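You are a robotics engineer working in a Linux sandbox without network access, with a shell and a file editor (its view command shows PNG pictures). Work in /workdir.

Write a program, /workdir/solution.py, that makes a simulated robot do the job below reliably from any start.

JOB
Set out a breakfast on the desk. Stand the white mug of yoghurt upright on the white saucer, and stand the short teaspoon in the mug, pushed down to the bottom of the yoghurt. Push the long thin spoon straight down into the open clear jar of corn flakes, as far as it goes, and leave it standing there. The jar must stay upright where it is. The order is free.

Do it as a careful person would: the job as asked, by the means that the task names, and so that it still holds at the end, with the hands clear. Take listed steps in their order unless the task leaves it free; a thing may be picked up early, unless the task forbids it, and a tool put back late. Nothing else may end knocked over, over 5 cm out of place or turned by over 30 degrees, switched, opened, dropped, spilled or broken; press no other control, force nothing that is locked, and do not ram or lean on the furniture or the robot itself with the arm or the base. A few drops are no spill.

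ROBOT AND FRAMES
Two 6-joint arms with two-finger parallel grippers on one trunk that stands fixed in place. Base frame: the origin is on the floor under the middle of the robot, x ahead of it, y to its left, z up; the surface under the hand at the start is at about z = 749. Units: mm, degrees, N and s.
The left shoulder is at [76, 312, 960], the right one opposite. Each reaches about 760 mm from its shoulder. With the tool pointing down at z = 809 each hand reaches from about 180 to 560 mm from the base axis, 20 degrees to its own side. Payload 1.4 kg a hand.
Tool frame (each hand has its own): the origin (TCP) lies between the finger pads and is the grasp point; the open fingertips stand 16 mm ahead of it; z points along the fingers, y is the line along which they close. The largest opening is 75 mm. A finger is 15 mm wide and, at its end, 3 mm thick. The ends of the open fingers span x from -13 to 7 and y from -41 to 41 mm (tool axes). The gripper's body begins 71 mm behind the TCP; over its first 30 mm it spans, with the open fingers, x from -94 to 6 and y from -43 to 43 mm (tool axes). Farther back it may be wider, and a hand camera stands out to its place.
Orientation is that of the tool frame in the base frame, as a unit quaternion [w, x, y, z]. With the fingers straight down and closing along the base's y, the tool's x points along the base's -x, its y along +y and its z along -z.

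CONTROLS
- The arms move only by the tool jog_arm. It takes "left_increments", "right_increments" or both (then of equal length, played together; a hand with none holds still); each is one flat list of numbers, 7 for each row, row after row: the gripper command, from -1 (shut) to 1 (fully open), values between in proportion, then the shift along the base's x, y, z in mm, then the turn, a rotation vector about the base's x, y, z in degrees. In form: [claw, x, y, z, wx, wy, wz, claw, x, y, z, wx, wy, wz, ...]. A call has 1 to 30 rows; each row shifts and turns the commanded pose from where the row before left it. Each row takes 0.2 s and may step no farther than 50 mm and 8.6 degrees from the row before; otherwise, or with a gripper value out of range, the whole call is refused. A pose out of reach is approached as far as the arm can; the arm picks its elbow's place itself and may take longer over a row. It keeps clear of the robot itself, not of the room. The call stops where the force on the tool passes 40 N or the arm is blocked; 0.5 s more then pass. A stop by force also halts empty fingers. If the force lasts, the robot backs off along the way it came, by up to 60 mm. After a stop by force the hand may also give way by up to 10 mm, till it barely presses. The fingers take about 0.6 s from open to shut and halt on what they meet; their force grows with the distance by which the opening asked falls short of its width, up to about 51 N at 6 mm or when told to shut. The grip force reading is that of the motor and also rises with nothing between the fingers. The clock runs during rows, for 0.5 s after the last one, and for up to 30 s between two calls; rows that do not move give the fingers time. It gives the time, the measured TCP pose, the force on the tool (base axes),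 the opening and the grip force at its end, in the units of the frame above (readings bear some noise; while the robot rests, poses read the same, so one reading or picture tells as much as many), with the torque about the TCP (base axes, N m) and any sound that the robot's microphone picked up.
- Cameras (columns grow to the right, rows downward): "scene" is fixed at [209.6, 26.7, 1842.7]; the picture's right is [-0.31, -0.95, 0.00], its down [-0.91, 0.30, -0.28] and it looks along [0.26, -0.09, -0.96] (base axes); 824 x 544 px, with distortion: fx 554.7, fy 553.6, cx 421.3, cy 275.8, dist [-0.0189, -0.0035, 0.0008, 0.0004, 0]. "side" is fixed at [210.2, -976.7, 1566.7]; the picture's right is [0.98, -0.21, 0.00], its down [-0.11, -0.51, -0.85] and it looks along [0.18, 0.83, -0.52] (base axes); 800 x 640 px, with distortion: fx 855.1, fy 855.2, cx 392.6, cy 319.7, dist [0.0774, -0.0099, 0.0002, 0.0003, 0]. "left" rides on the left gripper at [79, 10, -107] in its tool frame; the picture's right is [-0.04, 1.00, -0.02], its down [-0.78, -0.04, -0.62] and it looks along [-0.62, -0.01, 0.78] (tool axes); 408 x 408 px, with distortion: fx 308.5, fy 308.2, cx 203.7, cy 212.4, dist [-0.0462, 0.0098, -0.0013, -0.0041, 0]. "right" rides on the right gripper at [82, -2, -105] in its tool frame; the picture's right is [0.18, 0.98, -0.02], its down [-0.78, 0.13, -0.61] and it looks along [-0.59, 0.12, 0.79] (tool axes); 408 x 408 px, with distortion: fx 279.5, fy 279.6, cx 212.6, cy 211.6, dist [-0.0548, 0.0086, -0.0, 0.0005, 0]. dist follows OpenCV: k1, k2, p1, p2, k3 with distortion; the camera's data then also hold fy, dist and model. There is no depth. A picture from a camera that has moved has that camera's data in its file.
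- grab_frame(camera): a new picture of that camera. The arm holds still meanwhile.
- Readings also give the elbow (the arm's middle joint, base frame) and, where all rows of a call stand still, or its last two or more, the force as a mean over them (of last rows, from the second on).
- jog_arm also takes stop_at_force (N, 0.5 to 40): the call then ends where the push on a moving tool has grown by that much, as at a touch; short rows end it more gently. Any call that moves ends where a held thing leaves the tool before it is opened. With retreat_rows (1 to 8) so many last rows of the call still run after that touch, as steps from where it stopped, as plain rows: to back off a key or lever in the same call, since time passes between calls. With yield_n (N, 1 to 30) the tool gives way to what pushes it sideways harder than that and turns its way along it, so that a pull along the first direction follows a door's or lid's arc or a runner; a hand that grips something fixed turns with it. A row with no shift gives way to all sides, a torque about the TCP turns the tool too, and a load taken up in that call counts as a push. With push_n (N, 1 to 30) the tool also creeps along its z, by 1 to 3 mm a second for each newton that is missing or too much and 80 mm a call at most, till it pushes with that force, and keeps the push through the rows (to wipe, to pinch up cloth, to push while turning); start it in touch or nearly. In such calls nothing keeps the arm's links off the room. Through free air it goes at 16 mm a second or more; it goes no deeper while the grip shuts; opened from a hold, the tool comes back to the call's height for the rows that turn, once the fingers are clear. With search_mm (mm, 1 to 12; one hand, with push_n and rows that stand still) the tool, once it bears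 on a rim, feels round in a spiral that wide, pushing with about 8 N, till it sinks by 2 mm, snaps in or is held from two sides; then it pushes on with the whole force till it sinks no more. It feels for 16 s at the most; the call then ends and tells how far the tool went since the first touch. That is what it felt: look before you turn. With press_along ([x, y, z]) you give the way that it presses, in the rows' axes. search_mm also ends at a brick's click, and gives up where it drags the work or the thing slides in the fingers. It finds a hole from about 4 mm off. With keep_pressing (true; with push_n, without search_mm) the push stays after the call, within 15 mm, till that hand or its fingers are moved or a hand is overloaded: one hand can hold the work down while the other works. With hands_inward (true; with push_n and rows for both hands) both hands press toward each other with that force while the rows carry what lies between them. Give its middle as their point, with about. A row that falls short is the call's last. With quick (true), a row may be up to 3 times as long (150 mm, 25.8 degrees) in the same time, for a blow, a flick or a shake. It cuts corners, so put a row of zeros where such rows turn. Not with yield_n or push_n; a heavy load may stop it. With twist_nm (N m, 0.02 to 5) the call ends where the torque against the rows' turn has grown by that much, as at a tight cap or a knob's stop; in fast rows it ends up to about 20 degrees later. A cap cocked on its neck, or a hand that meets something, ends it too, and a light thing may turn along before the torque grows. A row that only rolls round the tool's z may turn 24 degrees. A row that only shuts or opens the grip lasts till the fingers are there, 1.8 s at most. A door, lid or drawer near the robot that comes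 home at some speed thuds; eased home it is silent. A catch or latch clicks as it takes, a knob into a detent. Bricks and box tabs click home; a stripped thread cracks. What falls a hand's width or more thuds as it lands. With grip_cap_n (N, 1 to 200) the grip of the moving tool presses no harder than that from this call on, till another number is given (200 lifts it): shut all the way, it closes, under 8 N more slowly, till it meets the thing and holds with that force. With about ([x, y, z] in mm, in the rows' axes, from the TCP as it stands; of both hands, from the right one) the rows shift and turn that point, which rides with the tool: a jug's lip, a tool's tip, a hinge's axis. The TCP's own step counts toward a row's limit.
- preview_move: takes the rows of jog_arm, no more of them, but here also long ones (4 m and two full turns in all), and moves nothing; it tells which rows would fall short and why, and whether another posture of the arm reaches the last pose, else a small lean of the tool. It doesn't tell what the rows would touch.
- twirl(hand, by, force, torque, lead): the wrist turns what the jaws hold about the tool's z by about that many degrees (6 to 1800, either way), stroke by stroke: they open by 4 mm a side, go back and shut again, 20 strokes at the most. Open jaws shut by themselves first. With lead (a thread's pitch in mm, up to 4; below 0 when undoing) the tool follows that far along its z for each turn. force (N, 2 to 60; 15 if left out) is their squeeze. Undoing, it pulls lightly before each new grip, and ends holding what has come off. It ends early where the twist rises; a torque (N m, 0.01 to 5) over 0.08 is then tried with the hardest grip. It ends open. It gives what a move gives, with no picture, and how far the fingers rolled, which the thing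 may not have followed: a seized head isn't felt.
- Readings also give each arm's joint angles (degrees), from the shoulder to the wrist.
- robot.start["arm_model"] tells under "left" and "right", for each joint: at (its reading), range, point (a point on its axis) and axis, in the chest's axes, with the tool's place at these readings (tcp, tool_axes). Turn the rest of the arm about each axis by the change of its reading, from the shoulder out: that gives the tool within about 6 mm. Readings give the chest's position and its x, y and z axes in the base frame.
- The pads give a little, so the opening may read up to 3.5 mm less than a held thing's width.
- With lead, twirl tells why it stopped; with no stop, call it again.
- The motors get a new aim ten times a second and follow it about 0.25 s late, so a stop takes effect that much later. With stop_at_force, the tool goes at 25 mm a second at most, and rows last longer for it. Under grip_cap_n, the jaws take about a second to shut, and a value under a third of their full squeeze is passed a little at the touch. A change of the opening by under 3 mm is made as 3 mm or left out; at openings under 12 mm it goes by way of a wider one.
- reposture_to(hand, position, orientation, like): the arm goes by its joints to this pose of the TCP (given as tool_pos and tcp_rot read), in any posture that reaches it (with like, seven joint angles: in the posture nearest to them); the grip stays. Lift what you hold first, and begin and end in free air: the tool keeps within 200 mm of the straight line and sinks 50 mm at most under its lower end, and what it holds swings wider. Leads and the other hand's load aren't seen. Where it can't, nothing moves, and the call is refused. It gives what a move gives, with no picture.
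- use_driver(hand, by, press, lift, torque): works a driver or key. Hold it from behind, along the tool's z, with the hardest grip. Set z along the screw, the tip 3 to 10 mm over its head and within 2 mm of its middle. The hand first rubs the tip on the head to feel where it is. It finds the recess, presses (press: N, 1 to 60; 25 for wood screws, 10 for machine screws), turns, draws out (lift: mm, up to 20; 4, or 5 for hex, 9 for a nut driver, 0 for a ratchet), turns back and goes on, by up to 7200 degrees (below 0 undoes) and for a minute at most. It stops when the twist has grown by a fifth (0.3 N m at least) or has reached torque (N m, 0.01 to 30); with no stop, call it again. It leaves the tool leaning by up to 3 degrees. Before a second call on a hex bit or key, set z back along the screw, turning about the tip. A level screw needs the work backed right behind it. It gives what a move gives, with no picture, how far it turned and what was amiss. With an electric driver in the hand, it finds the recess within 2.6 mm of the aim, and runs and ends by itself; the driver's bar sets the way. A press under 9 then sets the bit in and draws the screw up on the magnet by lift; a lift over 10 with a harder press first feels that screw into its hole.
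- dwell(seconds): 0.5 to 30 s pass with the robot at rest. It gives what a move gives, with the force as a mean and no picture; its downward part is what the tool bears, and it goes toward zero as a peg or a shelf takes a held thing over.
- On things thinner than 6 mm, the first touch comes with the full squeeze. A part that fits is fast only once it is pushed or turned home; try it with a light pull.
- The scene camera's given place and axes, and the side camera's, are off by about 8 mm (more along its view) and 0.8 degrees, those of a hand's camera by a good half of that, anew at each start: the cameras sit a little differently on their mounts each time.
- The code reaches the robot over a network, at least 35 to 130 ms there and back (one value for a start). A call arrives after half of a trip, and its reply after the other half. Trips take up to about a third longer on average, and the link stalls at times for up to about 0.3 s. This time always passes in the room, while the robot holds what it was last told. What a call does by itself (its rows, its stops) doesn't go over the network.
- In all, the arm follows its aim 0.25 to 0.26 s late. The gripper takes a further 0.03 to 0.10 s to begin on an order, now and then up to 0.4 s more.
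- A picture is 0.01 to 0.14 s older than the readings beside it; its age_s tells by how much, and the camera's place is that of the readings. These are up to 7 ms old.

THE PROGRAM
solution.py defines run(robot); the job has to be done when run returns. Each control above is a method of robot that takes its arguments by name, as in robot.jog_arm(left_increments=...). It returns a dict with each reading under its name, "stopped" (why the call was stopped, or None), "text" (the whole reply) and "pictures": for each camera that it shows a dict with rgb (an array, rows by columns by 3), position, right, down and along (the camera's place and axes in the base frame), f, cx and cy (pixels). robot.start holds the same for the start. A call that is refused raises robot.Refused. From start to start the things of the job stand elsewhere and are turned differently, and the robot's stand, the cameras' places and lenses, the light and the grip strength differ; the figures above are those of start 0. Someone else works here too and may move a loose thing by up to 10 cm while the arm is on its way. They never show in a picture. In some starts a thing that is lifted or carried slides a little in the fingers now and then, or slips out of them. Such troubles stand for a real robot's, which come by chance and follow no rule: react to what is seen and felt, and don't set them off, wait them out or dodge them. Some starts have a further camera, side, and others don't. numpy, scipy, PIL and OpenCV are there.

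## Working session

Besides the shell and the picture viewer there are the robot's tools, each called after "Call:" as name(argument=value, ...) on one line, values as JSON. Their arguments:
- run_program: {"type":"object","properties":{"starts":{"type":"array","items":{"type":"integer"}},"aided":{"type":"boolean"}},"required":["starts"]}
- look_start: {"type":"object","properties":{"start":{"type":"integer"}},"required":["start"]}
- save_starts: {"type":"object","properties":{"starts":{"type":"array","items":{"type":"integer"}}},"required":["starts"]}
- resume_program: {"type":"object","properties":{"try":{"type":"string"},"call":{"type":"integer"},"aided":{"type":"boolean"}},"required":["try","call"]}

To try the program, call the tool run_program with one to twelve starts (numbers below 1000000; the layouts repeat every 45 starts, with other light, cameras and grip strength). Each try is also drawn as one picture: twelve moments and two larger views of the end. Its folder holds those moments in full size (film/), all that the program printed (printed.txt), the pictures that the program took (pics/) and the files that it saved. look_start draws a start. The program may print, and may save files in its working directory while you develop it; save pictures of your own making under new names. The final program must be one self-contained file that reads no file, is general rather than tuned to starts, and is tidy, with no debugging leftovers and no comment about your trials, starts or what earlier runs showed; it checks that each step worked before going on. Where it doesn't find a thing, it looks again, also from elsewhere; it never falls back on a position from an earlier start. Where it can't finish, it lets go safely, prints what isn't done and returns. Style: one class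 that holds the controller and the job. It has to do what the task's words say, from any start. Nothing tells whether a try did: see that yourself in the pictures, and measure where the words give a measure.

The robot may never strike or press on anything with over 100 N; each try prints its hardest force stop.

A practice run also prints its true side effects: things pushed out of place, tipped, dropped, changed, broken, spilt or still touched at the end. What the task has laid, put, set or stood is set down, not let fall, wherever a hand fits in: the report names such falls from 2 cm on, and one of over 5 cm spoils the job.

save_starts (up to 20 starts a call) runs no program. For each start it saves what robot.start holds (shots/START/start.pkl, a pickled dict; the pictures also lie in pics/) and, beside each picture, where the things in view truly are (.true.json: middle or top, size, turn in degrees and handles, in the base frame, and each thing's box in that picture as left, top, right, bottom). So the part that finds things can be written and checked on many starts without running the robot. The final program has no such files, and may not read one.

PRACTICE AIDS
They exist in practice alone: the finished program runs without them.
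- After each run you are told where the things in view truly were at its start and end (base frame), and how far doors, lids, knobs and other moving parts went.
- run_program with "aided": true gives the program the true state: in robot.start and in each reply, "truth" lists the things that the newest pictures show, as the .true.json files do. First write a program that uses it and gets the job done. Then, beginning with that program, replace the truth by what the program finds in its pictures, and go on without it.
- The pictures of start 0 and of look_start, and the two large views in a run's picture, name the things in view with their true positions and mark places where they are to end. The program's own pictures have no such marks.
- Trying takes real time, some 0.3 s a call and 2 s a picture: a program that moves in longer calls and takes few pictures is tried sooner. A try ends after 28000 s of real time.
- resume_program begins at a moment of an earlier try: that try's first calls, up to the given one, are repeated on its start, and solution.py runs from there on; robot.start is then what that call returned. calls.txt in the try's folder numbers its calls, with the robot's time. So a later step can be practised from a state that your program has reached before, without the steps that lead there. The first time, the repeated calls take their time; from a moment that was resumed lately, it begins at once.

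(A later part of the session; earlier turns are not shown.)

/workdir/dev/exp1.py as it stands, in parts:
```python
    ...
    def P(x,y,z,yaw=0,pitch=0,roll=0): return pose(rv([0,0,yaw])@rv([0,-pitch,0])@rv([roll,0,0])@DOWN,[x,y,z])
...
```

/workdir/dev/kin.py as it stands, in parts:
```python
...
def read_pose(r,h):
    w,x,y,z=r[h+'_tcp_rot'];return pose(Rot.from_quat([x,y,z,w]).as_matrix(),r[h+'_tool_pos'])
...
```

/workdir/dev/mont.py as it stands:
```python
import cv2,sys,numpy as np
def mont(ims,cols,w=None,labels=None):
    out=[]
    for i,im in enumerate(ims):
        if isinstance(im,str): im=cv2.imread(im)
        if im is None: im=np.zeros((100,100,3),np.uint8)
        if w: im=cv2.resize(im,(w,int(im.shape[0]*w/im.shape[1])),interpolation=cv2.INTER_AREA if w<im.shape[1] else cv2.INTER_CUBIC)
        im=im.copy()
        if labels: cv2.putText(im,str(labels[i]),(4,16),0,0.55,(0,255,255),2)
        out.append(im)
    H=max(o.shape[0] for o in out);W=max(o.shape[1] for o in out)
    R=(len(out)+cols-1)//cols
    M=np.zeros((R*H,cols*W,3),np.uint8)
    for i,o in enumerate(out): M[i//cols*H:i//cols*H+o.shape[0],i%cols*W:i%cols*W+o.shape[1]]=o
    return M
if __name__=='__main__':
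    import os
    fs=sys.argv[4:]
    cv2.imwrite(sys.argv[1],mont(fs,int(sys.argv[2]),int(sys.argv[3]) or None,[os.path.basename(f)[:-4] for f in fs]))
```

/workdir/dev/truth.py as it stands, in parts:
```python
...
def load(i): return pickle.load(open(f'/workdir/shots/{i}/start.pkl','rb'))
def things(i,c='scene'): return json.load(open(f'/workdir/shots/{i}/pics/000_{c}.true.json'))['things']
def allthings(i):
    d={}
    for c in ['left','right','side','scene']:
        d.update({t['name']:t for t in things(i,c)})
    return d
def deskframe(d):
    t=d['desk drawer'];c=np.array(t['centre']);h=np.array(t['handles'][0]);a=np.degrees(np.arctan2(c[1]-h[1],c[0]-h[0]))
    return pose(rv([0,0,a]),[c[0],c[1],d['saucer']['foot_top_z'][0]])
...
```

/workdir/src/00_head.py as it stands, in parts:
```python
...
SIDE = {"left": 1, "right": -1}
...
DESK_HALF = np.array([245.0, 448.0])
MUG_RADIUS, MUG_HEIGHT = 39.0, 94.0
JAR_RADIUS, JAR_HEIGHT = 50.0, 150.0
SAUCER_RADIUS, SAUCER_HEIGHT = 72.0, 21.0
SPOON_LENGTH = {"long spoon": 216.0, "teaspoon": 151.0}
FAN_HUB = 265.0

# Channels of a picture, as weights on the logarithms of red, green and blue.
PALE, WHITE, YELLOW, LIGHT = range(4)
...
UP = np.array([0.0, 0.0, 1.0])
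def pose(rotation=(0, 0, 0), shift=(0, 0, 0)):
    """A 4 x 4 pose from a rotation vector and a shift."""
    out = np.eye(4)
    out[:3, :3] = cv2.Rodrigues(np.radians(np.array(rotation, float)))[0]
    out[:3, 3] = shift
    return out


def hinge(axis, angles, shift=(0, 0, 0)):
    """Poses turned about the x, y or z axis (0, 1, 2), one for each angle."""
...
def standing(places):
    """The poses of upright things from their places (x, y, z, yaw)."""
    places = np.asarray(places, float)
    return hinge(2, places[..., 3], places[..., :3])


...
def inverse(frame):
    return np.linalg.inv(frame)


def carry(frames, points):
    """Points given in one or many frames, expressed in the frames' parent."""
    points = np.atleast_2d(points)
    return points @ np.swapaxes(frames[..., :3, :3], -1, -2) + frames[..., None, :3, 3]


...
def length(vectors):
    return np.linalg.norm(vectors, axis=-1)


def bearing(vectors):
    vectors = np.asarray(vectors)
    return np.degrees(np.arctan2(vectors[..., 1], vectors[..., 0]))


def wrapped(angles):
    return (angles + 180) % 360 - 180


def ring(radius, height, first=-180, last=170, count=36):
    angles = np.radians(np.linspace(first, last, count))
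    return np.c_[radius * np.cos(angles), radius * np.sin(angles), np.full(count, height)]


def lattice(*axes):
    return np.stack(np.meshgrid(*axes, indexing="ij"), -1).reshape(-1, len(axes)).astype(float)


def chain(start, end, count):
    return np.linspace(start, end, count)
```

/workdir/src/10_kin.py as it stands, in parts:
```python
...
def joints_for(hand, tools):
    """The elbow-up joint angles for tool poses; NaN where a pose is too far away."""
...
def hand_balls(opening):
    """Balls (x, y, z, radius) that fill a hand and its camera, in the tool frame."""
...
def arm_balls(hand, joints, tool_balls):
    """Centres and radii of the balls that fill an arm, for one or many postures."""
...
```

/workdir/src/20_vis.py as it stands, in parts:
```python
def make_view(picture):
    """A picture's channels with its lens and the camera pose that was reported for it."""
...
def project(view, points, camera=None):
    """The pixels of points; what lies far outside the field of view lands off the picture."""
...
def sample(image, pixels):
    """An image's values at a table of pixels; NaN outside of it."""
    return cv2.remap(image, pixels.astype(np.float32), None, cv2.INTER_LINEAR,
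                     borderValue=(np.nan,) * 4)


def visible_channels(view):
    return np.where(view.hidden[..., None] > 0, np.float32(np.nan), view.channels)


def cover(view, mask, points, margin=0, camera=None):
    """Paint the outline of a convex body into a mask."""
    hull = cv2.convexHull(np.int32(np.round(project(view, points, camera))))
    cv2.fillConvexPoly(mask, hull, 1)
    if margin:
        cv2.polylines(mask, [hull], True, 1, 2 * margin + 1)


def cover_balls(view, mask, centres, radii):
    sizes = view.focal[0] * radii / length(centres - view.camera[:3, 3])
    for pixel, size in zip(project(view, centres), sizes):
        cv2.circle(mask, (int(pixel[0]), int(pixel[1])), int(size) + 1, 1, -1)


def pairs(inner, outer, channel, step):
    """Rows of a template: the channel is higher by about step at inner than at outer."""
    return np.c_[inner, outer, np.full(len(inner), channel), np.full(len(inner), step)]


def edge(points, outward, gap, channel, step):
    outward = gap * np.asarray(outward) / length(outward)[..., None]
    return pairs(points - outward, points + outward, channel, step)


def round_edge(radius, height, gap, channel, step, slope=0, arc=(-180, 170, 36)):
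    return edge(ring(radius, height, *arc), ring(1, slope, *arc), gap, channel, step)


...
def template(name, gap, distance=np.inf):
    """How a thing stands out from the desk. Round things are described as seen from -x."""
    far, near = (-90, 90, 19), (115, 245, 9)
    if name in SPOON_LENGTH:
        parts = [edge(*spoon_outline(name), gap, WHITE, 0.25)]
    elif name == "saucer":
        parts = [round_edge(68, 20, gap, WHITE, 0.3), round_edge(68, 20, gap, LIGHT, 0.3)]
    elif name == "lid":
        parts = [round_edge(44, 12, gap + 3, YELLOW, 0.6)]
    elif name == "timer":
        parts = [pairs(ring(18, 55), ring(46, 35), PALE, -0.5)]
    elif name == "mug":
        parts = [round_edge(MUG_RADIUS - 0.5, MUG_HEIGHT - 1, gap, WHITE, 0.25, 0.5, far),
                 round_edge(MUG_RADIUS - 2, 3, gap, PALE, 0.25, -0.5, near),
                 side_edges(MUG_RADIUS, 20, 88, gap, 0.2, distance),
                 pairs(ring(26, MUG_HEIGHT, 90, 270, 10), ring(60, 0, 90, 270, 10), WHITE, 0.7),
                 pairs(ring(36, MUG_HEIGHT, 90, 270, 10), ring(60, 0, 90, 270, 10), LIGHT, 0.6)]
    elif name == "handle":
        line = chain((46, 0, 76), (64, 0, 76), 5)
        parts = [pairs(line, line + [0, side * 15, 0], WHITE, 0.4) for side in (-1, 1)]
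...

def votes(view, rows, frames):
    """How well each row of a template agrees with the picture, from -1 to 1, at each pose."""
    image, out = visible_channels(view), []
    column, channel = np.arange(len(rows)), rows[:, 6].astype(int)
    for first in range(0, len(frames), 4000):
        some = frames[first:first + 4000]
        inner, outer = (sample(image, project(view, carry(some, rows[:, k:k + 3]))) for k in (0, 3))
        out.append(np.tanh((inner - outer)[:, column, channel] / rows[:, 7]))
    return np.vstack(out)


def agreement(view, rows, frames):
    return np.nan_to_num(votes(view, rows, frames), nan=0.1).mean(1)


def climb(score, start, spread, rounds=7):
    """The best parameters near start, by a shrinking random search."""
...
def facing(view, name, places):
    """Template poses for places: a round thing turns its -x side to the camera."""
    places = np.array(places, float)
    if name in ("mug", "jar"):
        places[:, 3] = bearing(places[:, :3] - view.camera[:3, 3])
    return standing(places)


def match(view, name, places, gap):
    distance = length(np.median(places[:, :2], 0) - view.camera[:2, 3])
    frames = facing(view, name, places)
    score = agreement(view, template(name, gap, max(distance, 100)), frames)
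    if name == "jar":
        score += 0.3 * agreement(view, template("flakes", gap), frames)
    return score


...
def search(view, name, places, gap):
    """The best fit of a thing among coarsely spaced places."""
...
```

View /workdir/dev/m1.png

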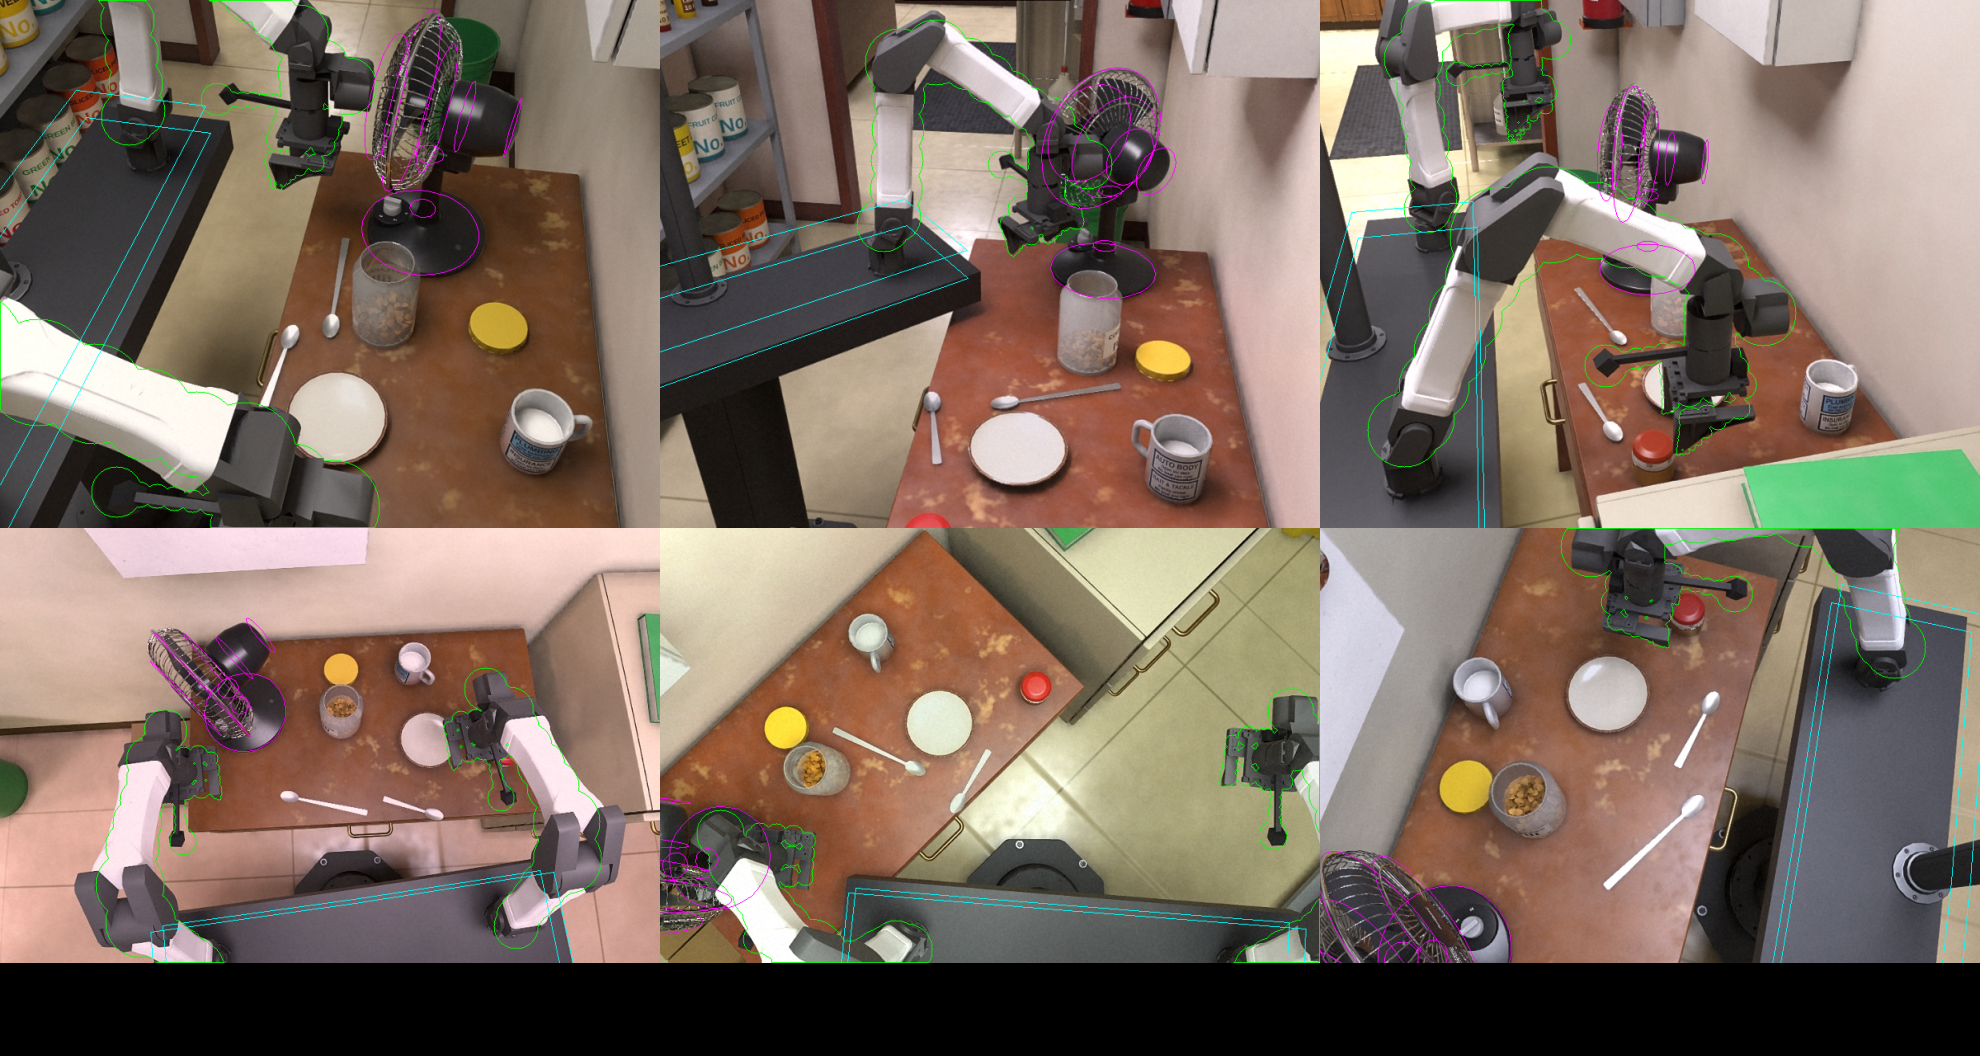

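```bash
cd /workdir/src; cat > 25_scene.py <<'E'
def bulk(name, place):
    """Points round each convex part of a thing."""
    frame = standing(place)
    if name in SPOON_LENGTH:
        half = SPOON_LENGTH[name] / 2
        parts = [lattice([-half, half], [-10, 10], [3])]
    elif name == "fan":
        head = [np.vstack([ring(r, x)[:, [2, 0, 1]] for r, x in rings]) + FAN_HUB * UP
                for rings in (((134, 37), (100, 77), (100, -3)), ((54, -10), (50, -115)))]
        parts = head + [ring(104, 5), np.vstack([ring(25, 0), ring(25, FAN_HUB)]) - [35, 0, 0]]
    else:
        radius, height = ROUND_THINGS[name]
        parts = [np.vstack([ring(radius, 0), ring(radius, height)])]
        if name == "mug":
            parts.append(lattice([39, 72], [-7, 7], [20, 80]))
    return [carry(frame, part) for part in parts]


def find_desk(view, height):
    """The desk's place; its x axis points away from the robot."""
    places = lattice(np.arange(350, 750, 14), np.arange(-560, 560, 14), [height],
                     np.arange(-63, 64, 3))
    places = places[abs(places[:, 3] - bearing(places)) < 24]
    return search(view, "desk", places, 14)


def desk_spots(desk, step, border):
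    half = DESK_HALF - border
    local = lattice(np.arange(-half[0], half[0], step), np.arange(-half[1], half[1], step), [0])
    return carry(standing(desk), local)


def values_at(view, image, points):
    pixels = project(view, points)
    return np.concatenate([sample(image, pixels[None, k:k + 30000])[0]
                           for k in range(0, len(pixels), 30000)])


def find_round(view, name, desk, others):
    """Search the desk for a round thing, away from the other things."""
    spots = desk_spots(desk, 6, 25)
    for other, place in others.items():
        if other in ROUND_THINGS:
            apart = ROUND_THINGS[other][0] + ROUND_THINGS[name][0] - 15
            spots = spots[length(spots[:, :2] - place[:2]) > apart]
    found = search(view, name, np.c_[spots, np.zeros(len(spots))], 5)
    if name == "mug":
        found.place[3] = handle_bearing(view, found.place)
    return found


def handle_bearing(view, place):
    yaws = np.arange(-180, 180, 2.0)
    frames = hinge(2, yaws, place[:3])
    score = agreement(view, template("handle", 0), frames)
    return yaws[sum(np.roll(score, k) for k in range(-3, 4)).argmax()]


def find_spoon(view, name, desk):
    """Search the desk for a lying spoon, starting from its thin bright streaks."""
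    size = int(32 * view.focal[0] / length(desk[:3] - view.camera[:3, 3])) | 1
    disc = cv2.getStructuringElement(cv2.MORPH_ELLIPSE, (size, size))
    streaks = cv2.morphologyEx(view.channels[..., WHITE], cv2.MORPH_TOPHAT, disc)
    spots = desk_spots(desk, 3, 0)
    strength = np.nan_to_num(values_at(view, streaks * (view.hidden == 0), spots))
    spots = spots[np.argsort(-strength)[:900]]
    yaws = np.arange(-180, 180, 4.0)
    places = np.c_[np.repeat(spots, len(yaws), 0), np.tile(yaws, len(spots))]
    return search(view, name, places, 4)


def fan_evidence(view, desk, place):
    """For each of FAN_YAWS, how far the picture shows a dark motor and a wire cage there."""
    image = visible_channels(view)
    wood = np.nanmedian(values_at(view, image, desk_spots(desk, 15, 0)), 0)
    light = view.channels[..., LIGHT]
    busy = cv2.blur(abs(light - cv2.medianBlur(light, 5)), (9, 9))
    wires = np.where(view.hidden > 0, np.nan, np.tanh((busy - 0.03) / 0.02)).astype(np.float32)
    dark = np.tanh(np.minimum(wood[LIGHT] + 0.2 - image[..., LIGHT],
                              image[..., PALE] - wood[PALE] - 0.15) / 0.2)
    frames = hinge(2, FAN_YAWS, place[:3] + FAN_HUB * UP)
    cage = np.vstack([ring(r, x, 0, 180, 12)[:, [2, 0, 1]] for r, x in ((125, 37), (100, 62))])
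    motor = lattice([-100, -80, -60, -40], [-35, 0, 35], [0, 25])
    marks = np.hstack([sample(wires, project(view, carry(frames, cage))),
                       sample(dark, project(view, carry(frames, motor)))])
    return np.nan_to_num(marks, nan=0.6).mean(1)


def finger_template(opening, gap):
    """The outline of the dark fingers as the hand camera sees it, in the tool frame."""
    rows = []
    for side in (-1, 1):
        mirror, out = np.array([1, side, 1]), [0, side * opening / 2, 0]
        for points, normal in ((chain((-14, 0, 8), (-40, 0, -22), 6), (0, -1, 0)),
                               (chain((6, 1, 16), (6, 2, 16), 5), (1, 0, 0.6)),
                               (chain((6, 3.4, 14), (6, 6, 0), 5), (0, 1, 0)),
                               (chain((6, 9, -10), (6, 22, -44), 8), (0, 1, 0))):
            rows.append(edge(points * mirror + out, normal * mirror, gap, LIGHT, -0.4))
    return np.vstack(rows)


def find_fingers(view, mount, opening):
    """The shift of the fingers against where the camera's reported mount puts them."""
    view = SimpleNamespace(**{**vars(view), "camera": mount, "hidden": 0 * view.hidden})
    shift, spread = np.zeros(3), 4.0
    for gap in (2.0, 1.0, 0.5):
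        rows = finger_template(opening, gap)

        def score(tries):
            return agreement(view, rows, hinge(2, 0 * tries[:, 0], tries)) - 2e-4 * length(tries) ** 2

        shift, spread = climb(score, shift, [spread] * 3), spread / 2
    return shift, agreement(view, finger_template(opening, 1.0), pose(shift=shift)[None])[0]


E
python3 - <<'E'
import re
s=open('00_head.py').read()
s=s.replace('FAN_HUB = 265.0\n','''ROUND_THINGS = {"saucer": (SAUCER_RADIUS, SAUCER_HEIGHT), "lid": (44.0, 16.0),
                "mug": (MUG_RADIUS, MUG_HEIGHT), "timer": (32.0, 62.0),
                "jar": (JAR_RADIUS, JAR_HEIGHT), "fan": (104.0, 58.0)}
FAN_HUB = 265.0
FAN_YAWS = np.arange(-180.0, 180.0, 6.0)
''')
open('00_head.py','w').write(s)
E
cd ../dev; cat > t4.py <<'E'
import sys,time
import truth as TR
from mont import mont
for f in ('00_head','10_kin','20_vis','25_scene'): exec(open(f'../src/{f}.py').read())
cv2.setNumThreads(1)
NM={'saucer':'saucer','lid':'corn flakes jar cap','mug':'diner mug','timer':'kitchen timer','jar':'corn flakes jar','fan':'desk fan','long spoon':'soda spoon','teaspoon':'teaspoon'}
def tplace(n,d):
    t=d.get(NM[n])
    if t is None: return None
    p=np.array([*t['centre'][:2],t['foot_top_z'][0],t['yaw']])
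    if n=='mug': p[:3]=carry(standing(p),[-16.5,0,0])[0]
    if n=='fan': p[:2]=t['handles'][0][:2];p[3]-=90
    return p
def one(i):
    s=TR.load(i);p=s['pictures']['scene'];v=make_view(p);d=TR.allthings(i);z=d['saucer']['foot_top_z'][0]+.3
    for h in SIDE:
        c,r=arm_balls(h,joints_for(h,TR.read_pose(s,h)),hand_balls(75));cover_balls(v,v.hidden,c,r+12)
    t0=time.time();D=find_desk(v,z);F={};P={}
    for n in ROUND_THINGS: F[n]=find_round(v,n,D.place,P);P[n]=F[n].place
    ev=fan_evidence(v,D.place,P['fan']);P['fan'][3]=FAN_YAWS[ev.argmax()];pl=FAN_YAWS[ev>ev.max()-.15]
    for n in ROUND_THINGS:
        if n!='fan':
            for b in bulk(n,P[n]): cover(v,v.hidden,b)
    for n in SPOON_LENGTH:
        F[n]=find_spoon(v,n,D.place);P[n]=F[n].place;cover(v,v.hidden,bulk(n,P[n])[0])
    T={n:tplace(n,d) for n in P};ks=[n for n in ('saucer','lid','teaspoon','long spoon','fan','mug') if T[n] is not None]
    f=lambda x,p:(1+x[0])*(p[0]+1j*p[1])*np.exp(1j*x[1])+x[2]+1j*x[3]
    def res(x,n): e=f(x,P[n])-T[n][0]-1j*T[n][1];return [e.real,e.imag]
    x=least_squares(lambda x:np.concatenate([res(x,n) for n in ks]),np.zeros(4),loss='soft_l1',x_scale=[.01,.01,5,5]).x
    line=f'{i:3d} {time.time()-t0:.0f}s desk {D.fit:.2f} {np.hypot(*(np.array([f(x,D.place).real,f(x,D.place).imag])-carry(TR.deskframe(d),[97,0,0])[0,:2])):.0f}'
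    R={}
    for n in P:
        if T[n] is None: continue
        e=np.hypot(*res(x,n));a=wrapped(P[n][3]-T[n][3]) if n in('mug','fan','teaspoon','long spoon') else 0;R[n]=(e,abs(a),F[n].fit)
        if e>4 or abs(a)>(1.5 if 'spoon' in n else 9) or F[n].fit<.45: line+=f' |{n} e{e:.1f} a{a:.0f} fit{F[n].fit:.2f} seen{F[n].seen:.2f}'
    if len(pl)>5: line+=f' fanset{len(pl)}'
    for h in SIDE:
        w=make_view(s['pictures'][h]);sh,ft=find_fingers(w,inverse(TR.read_pose(s,h))@w.reported,s[h+'_width']);R[h]=(*sh,ft)
    return line,R
if __name__=='__main__':
    from multiprocessing import Pool
    np.set_printoptions(precision=2,suppress=True)
    out=Pool(2).map(one,TR.STARTS)
    for l,R in out:
        if '|' in l or 'fanset' in l or float(l.split()[4])>6: print(l)
    for n in list(NM)+list(SIDE):
        a=np.array([R[n] for l,R in out if n in R]);print(n,np.median(a,0),np.percentile(a,10,0),np.percentile(a,90,0))
E
export OMP_NUM_THREADS=1 OPENBLAS_NUM_THREADS=1; time python3 t4.py
```

```text
  0 4s desk 0.75 5 |timer e8.5 a0 fit0.75 seen0.89
  1 4s desk 0.40 5 |timer e8.1 a0 fit0.83 seen0.83 fanset6
  2 4s desk 0.61 6 |timer e407.6 a0 fit0.40 seen1.00 |jar e183.2 a0 fit0.56 seen1.00 |fan e120.8 a-90 fit0.20 seen1.00 fanset22
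  3 4s desk 0.28 79 |timer e11.1 a0 fit0.94 seen0.56 fanset7
  4 4s desk 0.67 9 |timer e631.0 a0 fit0.48 seen1.00
  5 4s desk 0.46 21 |timer e446.4 a0 fit0.38 seen1.00 |jar e213.4 a0 fit0.34 seen0.69 |fan e103.1 a-49 fit0.57 seen0.19 |long spoon e3.6 a177 fit0.81 seen0.72 fanset60
  6 4s desk 0.60 6 |timer e862.7 a0 fit0.46 seen0.94
  7 4s desk 0.44 6 |timer e353.4 a0 fit0.39 seen1.00 |fan e14.4 a21 fit0.27 seen0.47 fanset8
  8 4s desk 0.36 6 |timer e583.0 a0 fit0.40 seen1.00 |long spoon e0.5 a180 fit0.83 seen0.93
  9 4s desk 0.67 8 |timer e10.3 a0 fit0.93 seen1.00 |fan e0.3 a0 fit0.35 seen0.53 fanset7
 10 4s desk 0.79 13 |mug e14.7 a-4 fit0.86 seen1.00 |timer e356.4 a0 fit0.56 seen1.00 |jar e291.6 a0 fit0.58 seen1.00 |fan e120.3 a-177 fit0.29 seen0.36 |long spoon e25.0 a0 fit0.96 seen1.00 |teaspoon e11.4 a-1 fit0.98 seen1.00 fanset46
 11 4s desk 0.40 69 |timer e12.8 a0 fit0.90 seen0.36 fanset22
 12 4s desk 0.61 8 |mug e9.3 a2 fit0.78 seen1.00 |timer e344.5 a0 fit0.34 seen1.00 |jar e256.0 a0 fit0.65 seen0.41 |fan e85.7 a-44 fit0.35 seen0.17 |long spoon e8.4 a1 fit0.75 seen1.00 |teaspoon e4.6 a0 fit0.70 seen1.00 fanset60
 13 4s desk 0.57 8 |timer e696.7 a0 fit0.47 seen1.00 |fan e5.0 a2 fit0.50 seen1.00 |teaspoon e607.7 a4 fit0.76 seen1.00
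 14 4s desk 0.32 6 |timer e8.1 a0 fit0.81 seen0.72
 15 4s desk 0.62 3 |timer e9.9 a0 fit0.91 seen0.58
 16 4s desk 0.72 1 |timer e6.4 a0 fit0.93 seen0.86
 17 4s desk 0.61 43 |timer e786.3 a0 fit0.56 seen1.00
 18 4s desk 0.67 43 |saucer e18.0 a0 fit0.98 seen1.00 |mug e53.5 a0 fit0.88 seen1.00 |timer e351.7 a0 fit0.54 seen1.00 |jar e212.8 a0 fit0.24 seen1.00 |fan e42.0 a-40 fit0.40 seen0.28 |long spoon e35.3 a-0 fit0.86 seen1.00 fanset60
 19 4s desk 0.45 12 |timer e458.9 a0 fit0.36 seen1.00 fanset7
 20 4s desk 0.59 6 |timer e8.4 a0 fit0.88 seen1.00 |fan e0.7 a10 fit0.45 seen0.67 fanset46
 21 4s desk 0.61 5 |timer e429.7 a0 fit0.51 seen1.00 |jar e263.6 a0 fit0.40 seen1.00 |long spoon e294.4 a-41 fit0.69 seen1.00 |teaspoon e241.6 a-140 fit0.97 seen0.84
 22 4s desk 0.45 4 |saucer e5.8 a0 fit0.95 seen0.50 |timer e558.9 a0 fit0.47 seen1.00 |fan e0.7 a1 fit0.44 seen0.72 fanset6
 24 4s desk 0.51 5 |timer e877.6 a0 fit0.42 seen1.00 |fan e0.1 a4 fit0.41 seen0.92 |teaspoon e2.1 a-178 fit0.96 seen0.79
 26 4s desk 0.53 4 |timer e10.6 a0 fit0.88 seen0.58
 27 4s desk 0.49 6 |timer e419.5 a0 fit0.35 seen1.00 fanset6
 28 4s desk 0.70 3 |timer e319.5 a0 fit0.42 seen1.00 |jar e164.0 a0 fit0.55 seen1.00 |fan e114.7 a-165 fit0.46 seen0.47 fanset20
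 29 4s desk 0.65 7 |timer e9.7 a0 fit0.79 seen0.81
 30 4s desk 0.66 8 |timer e765.5 a0 fit0.52 seen1.00 |teaspoon e1.3 a-2 fit0.89 seen1.00
 31 4s desk 0.42 6 |timer e11.9 a0 fit0.85 seen0.53 |long spoon e0.6 a-179 fit0.93 seen1.00
 32 4s desk 0.50 8 |timer e373.9 a0 fit0.39 seen1.00 |jar e268.1 a0 fit0.75 seen0.33 |fan e92.7 a56 fit0.31 seen0.08 fanset60
 33 4s desk 0.35 215 |timer e313.2 a0 fit0.36 seen1.00 |fan e813.4 a136 fit0.17 seen0.44 |long spoon e4.2 a-1 fit0.98 seen0.88 fanset16
 34 4s desk 0.60 2 |lid e4.1 a0 fit0.93 seen1.00 |timer e6.7 a0 fit0.89 seen1.00
 35 4s desk 0.39 6 |timer e611.0 a0 fit0.41 seen1.00
 36 4s desk 0.34 54 |timer e760.0 a0 fit0.46 seen1.00 |fan e2.6 a1 fit0.43 seen0.86
 37 4s desk 0.45 6 |timer e298.3 a0 fit0.54 seen1.00
 38 4s desk 0.68 5 |timer e10.8 a0 fit0.89 seen0.58
 39 4s desk 0.32 10 |lid e6.2 a0 fit0.80 seen1.00 |timer e318.1 a0 fit0.45 seen1.00 |fan e206.6 a-17 fit0.24 seen1.00 fanset38
 40 4s desk 0.26 10 |timer e713.7 a0 fit0.45 seen0.83
 41 4s desk 0.78 5 |lid e4.9 a0 fit0.97 seen1.00 |timer e423.8 a0 fit0.58 seen1.00 |jar e208.5 a0 fit0.55 seen1.00 |fan e215.9 a44 fit0.35 seen0.44 fanset60
 42 4s desk 0.40 27 |mug e21.1 a0 fit0.87 seen1.00 |timer e423.5 a0 fit0.45 seen1.00 |jar e188.2 a0 fit0.31 seen1.00 |fan e138.0 a-52 fit0.22 seen1.00 |long spoon e20.6 a1 fit0.93 seen1.00 |teaspoon e14.6 a2 fit0.87 seen0.88 fanset9
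 43 4s desk 0.53 6 |timer e8.0 a0 fit0.97 seen1.00
 44 4s desk 0.39 54 |timer e708.7 a0 fit0.45 seen1.00 fanset6
 45 4s desk 0.46 6 |timer e9.2 a0 fit0.89 seen0.78 |fan e1.5 a7 fit0.37 seen1.00 |long spoon e1.4 a-178 fit0.95 seen1.00
 65 4s desk 0.68 2 |timer e9.6 a0 fit0.82 seen1.00 |fan e0.8 a10 fit0.42 seen0.61 fanset29
 83 4s desk 0.61 4 |timer e816.8 a0 fit0.45 seen1.00
saucer [0.7  0.   0.98] [0.2  0.   0.97] [3.15 0.   0.99]
lid [1.03 0.   0.89] [0.27 0.   0.63] [4.01 0.   0.96]
mug [0.8  1.   0.85] [0.25 0.   0.76] [3.16 3.   0.89]
timer [352.54   0.     0.52] [8.26 0.   0.38] [762.76   0.     0.91]
jar [1.44 0.   0.89] [0.55 0.   0.55] [213.11   0.     0.96]
fan [1.12 5.   0.49] [0.25 1.   0.28] [120.64  54.8    0.61]
long spoon [0.95 0.44 0.95] [0.43 0.07 0.83] [ 6.27 21.15  0.98]
teaspoon [0.92 0.71 0.94] [0.27 0.11 0.87] [3.6  1.51 0.98]
left [ 1.69 -0.03 -3.84  0.68] [-5.   -5.02 -8.98  0.55] [6.05 2.84 0.91 0.75]
right [-0.53 -0.85 -2.93  0.69] [-4.43 -3.62 -7.7   0.63] [4.2  2.84 2.35 0.79]
real	1m31.024s
user	2m51.088s
sys	0m3.268s
```

```bash
cd /workdir/src; python3 - <<'E'
s=open('20_vis.py').read()
s=s.replace('''    elif name == "timer":
        parts = [pairs(ring(18, 55), ring(46, 35), PALE, -0.5)]
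''','''    elif name == "timer":
        parts = [pairs(ring(r, 60), ring(48, 35), PALE, -1.0) for r in (8, 23)]
''')
s=s.replace('''parts = [round_edge(44, 12, gap + 3, YELLOW, 0.6)]''','''parts = [round_edge(44, 12, gap + 1, YELLOW, 0.6),
                 pairs(ring(20, 16), ring(56, 8), LIGHT, 0.5)]''')
s=s.replace('''def votes(view, rows, frames):''','''def votes(view, rows, frames, slack=1):''').replace('''/ rows[:, 7]))''','''/ (slack * rows[:, 7])))''')
s=s.replace('''def agreement(view, rows, frames):
    return np.nan_to_num(votes(view, rows, frames), nan=0.1).mean(1)''','''def agreement(view, rows, frames, slack=1):
    return np.nan_to_num(votes(view, rows, frames, slack), nan=0.1 / slack).mean(1)''')
a=s.index('def match(');s=s[:a]+'''def match(view, name, places, gap, slack=1):
    distance = length(np.median(places[:, :2], 0) - view.camera[:2, 3])
    frames = facing(view, name, places)
    score = agreement(view, template(name, gap, max(distance, 100)), frames, slack)
    if name == "jar" and slack == 1:
        score += 0.5 * agreement(view, template("flakes", gap), frames)
    return score


def refine(view, name, place, spread=4.0):
    """Fit a thing near a place: its new place, how well it fits and how much of it is in view."""
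    offset = place[:3] - view.camera[:3, 3]
    fine = max(1.2 * length(offset) / view.focal[0], 1.2)
    turn = {"desk": 0.15, "long spoon": 0.5, "teaspoon": 0.7}.get(name, 0)
    for gap, reach, slack in ((max(fine, spread), spread, 1), (fine, 0.4 * spread, 3)):
        place = climb(lambda tries: match(view, name, tries, gap, slack), place,
                      [reach, reach, 0, reach * turn], 5)
    rows = template(name, 1.5 * fine, max(length(offset[:2]), 100))
    vote = votes(view, rows, facing(view, name, place[None]))[0]
    seen = np.isfinite(vote)
    score = match(view, name, place[None], fine, 3 if name in SPOON_LENGTH else 1)[0]
    return SimpleNamespace(place=place, fit=vote[seen].mean() if seen.any() else 0.0,
                           seen=seen.mean(), score=score)


def search(view, name, places, gap):
    """The best fit of a thing among coarsely spaced places."""
    scores, found = match(view, name, places, gap), []
    for _ in range(5):
        best = places[scores.argmax()]
        found.append(refine(view, name, best, gap))
        if name in SPOON_LENGTH:
            found.append(refine(view, name, found[-1].place + [0, 0, 0, 180], gap))
        near = length(places[:, :2] - best[:2]) < 3 * gap
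        scores[near & (abs(wrapped(places[:, 3] - best[3])) < 30)] = -9
    return max(found, key=lambda one: one.score)


'''
open('20_vis.py','w').write(s)
s=open('25_scene.py').read()
s=s.replace('''    places = places[abs(places[:, 3] - bearing(places)) < 24]
    return search(view, "desk", places, 14)
''','''    places = places[abs(places[:, 3] - bearing(places)) < 24]
    spots = lattice(np.arange(0, 950, 22), np.arange(-900, 900, 22), [height])
    pale = values_at(view, view.channels[..., PALE], spots)
    wood = spots[pale < np.nanpercentile(pale, [3, 70]) @ [0.6, 0.4]]
    inside = (abs(carry(inverse(standing(places)), wood[::2])[..., :2]) < DESK_HALF).all(2).mean(1)
    return search(view, "desk", places[inside > 0.93 * inside.max()], 9)
''').replace('750, 14), np.arange(-560, 560, 14), [height],\n                     np.arange(-63, 64, 3)','750, 12), np.arange(-560, 560, 12), [height],\n                     np.arange(-62, 63, 2)')
a=s.index('def fan_evidence');b=s.index('def finger_template')
s=s[:a]+'''def fan_marks(view, desk):
    """A function that tells for fan places where the picture shows its cage, motor and foot."""
    image = visible_channels(view)
    wood = np.nanmedian(values_at(view, image, desk_spots(desk, 15, 0)), 0)
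    light = view.channels[..., LIGHT]
    busy = cv2.blur(np.minimum(abs(light - cv2.medianBlur(light, 5)), 0.2), (9, 9))
    grey = (image[..., PALE] - wood[PALE] - 0.2) / 0.1
    wires = np.tanh(np.minimum((busy - 0.04) / 0.02, grey))
    dark = np.tanh(np.minimum((wood[LIGHT] + 0.1 - light) / 0.2, grey))
    cage = np.vstack([ring(r, x, -20, 200, 12)[:, [2, 0, 1]] for r, x in ((125, 37), (100, 62))])
    motor = lattice([-100, -75, -50], [-35, 0, 35], [0, 25])
    parts = ((wires, cage + FAN_HUB * UP), (np.fmax(dark, 0.5 * wires), motor + FAN_HUB * UP),
             (np.fmax(dark, wires), ring(92, 8, count=18)))

    def marks(places):
        return np.hstack([sample(mark, project(view, carry(standing(places), points)))
                          for mark, points in parts])

    return marks


def find_fan(view, desk):
    """The fan's place, and every way that it may be facing for all that the picture shows."""
    marks, spots = fan_marks(view, desk), desk_spots(desk, 10, 60)
    score = np.max([np.nan_to_num(marks(np.c_[spots, np.full(len(spots), yaw)])).mean(1)
                    for yaw in FAN_YAWS[::3]], 0)
    places = np.c_[spots, np.zeros(len(spots))]
    found = search(view, "fan", places[score >= score.max() - 0.15], 6)
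    places = np.c_[np.tile(found.place[:3], (len(FAN_YAWS), 1)), FAN_YAWS]
    likely, possible = (np.nan_to_num(marks(places), nan=unseen).mean(1) for unseen in (0, 0.5))
    found.place[3] = FAN_YAWS[likely.argmax()]
    found.yaws = FAN_YAWS[(likely > likely.max() - 0.1) & (possible > possible[likely.argmax()] - 0.1)]
    found.fit = likely.max() + found.score
    return found


'''+s[b:]
open('25_scene.py','w').write(s)
s=open('../dev/t4.py').read()
a=s.index('    for n in ROUND_THINGS: F[n]');b=s.index('    for n in SPOON_LENGTH')
s=s[:a]+'''    F['fan']=find_fan(v,D.place);P['fan']=F['fan'].place;pl=F['fan'].yaws
    for n in list(ROUND_THINGS)[:-1]:
        F[n]=find_round(v,n,D.place,P)
        if n=='timer' and F[n].fit<.42: continue
        P[n]=F[n].place
    for n in P:
        if n!='fan':
            for b in bulk(n,P[n]): cover(v,v.hidden,b)
'''+s[b:]
s=s.replace("'long spoon','fan','mug')","'long spoon','mug')").replace('len(pl)>5','len(pl)>7').replace('if e>4 or',"if e>(4 if n not in('timer','fan','lid') else 10) or").replace('[4])>6','[4])>12').replace("else 9)","else 12)")
open('../dev/t4.py','w').write(s)
E
cd ../dev; export OMP_NUM_THREADS=1 OPENBLAS_NUM_THREADS=1; time python3 t4.py
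```

```text
  3 5s desk 0.39 3 |long spoon e0.2 a2 fit0.99 seen1.00
  5 6s desk 0.43 21 |fan e5.9 a-109 fit0.40 seen0.53 |long spoon e0.4 a-2 fit0.96 seen0.58 fanset14
  7 6s desk 0.44 6 |fan e25.2 a-3 fit0.46 seen0.31
  9 5s desk 0.60 8 |fan e1.4 a12 fit0.40 seen0.53 fanset8
 11 6s desk 0.42 5 |fan e2.1 a-112 fit0.52 seen0.56 fanset21
 12 5s desk 0.73 3 |fan e1.7 a166 fit0.40 seen0.42 fanset42
 13 6s desk 0.56 218 |fan e535.0 a-4 fit1.08 seen1.00 |mug e227.1 a0 fit0.83 seen1.00 |jar e222.6 a0 fit0.97 seen1.00 |long spoon e293.6 a0 fit0.96 seen1.00 |teaspoon e2.2 a4 fit0.76 seen1.00
 14 6s desk 0.31 76
 18 5s desk 0.66 4 |fan e2.5 a-124 fit0.56 seen0.69 fanset10
 19 6s desk 0.44 12 |fan e5.8 a15 fit1.07 seen1.00
 20 6s desk 0.56 6 |fan e2.0 a-14 fit0.70 seen0.67 fanset11
 22 5s desk 0.43 4 |fan e0.7 a-5 fit0.34 seen0.72 fanset15
 28 5s desk 0.69 1 |fan e0.5 a-3 fit0.30 seen0.44
 30 5s desk 0.66 4 |teaspoon e0.2 a-2 fit0.88 seen1.00
 32 6s desk 0.48 6 |fan e3.3 a-22 fit0.45 seen0.36 fanset15
 33 6s desk 0.41 13
 39 6s desk 0.36 4 |fan e17.2 a13 fit0.46 seen0.53 fanset8
 41 5s desk 0.78 4 fanset16
 42 5s desk 0.36 8 |fan e3.0 a92 fit0.48 seen1.00 |teaspoon e0.6 a2 fit0.85 seen0.88 fanset9
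 45 6s desk 0.45 6 |long spoon e0.7 a2 fit0.94 seen1.00 |teaspoon e1.6 a2 fit0.92 seen1.00
 65 5s desk 0.67 1 |fan e9.9 a-2 fit0.45 seen0.58 fanset15
saucer [0.7  0.   0.98] [0.27 0.   0.97] [1.77 0.   0.99]
lid [3.85 0.   0.82] [2.16 0.   0.68] [5.24 0.   0.89]
mug [0.8  1.   0.84] [0.25 0.   0.76] [2.4  4.   0.88]
timer [5.32 0.   0.59] [0.94 0.   0.5 ] [8.91 0.   0.67]
jar [1.26 0.   0.89] [0.31 0.   0.77] [2.58 0.   0.95]
fan [2.35 4.5  0.8 ] [0.72 1.   0.42] [ 7.73 71.    1.21]
long spoon [0.68 0.43 0.96] [0.1  0.12 0.85] [1.65 1.13 0.97]
teaspoon [0.55 0.59 0.92] [0.27 0.13 0.86] [1.18 1.28 0.97]
left [ 1.69 -0.03 -3.84  0.68] [-5.   -5.02 -8.98  0.55] [6.05 2.84 0.91 0.75]
right [-0.53 -0.85 -2.93  0.69] [-4.43 -3.62 -7.7   0.63] [4.2  2.84 2.35 0.79]
real	2m13.915s
user	3m47.784s
sys	0m22.386s
```

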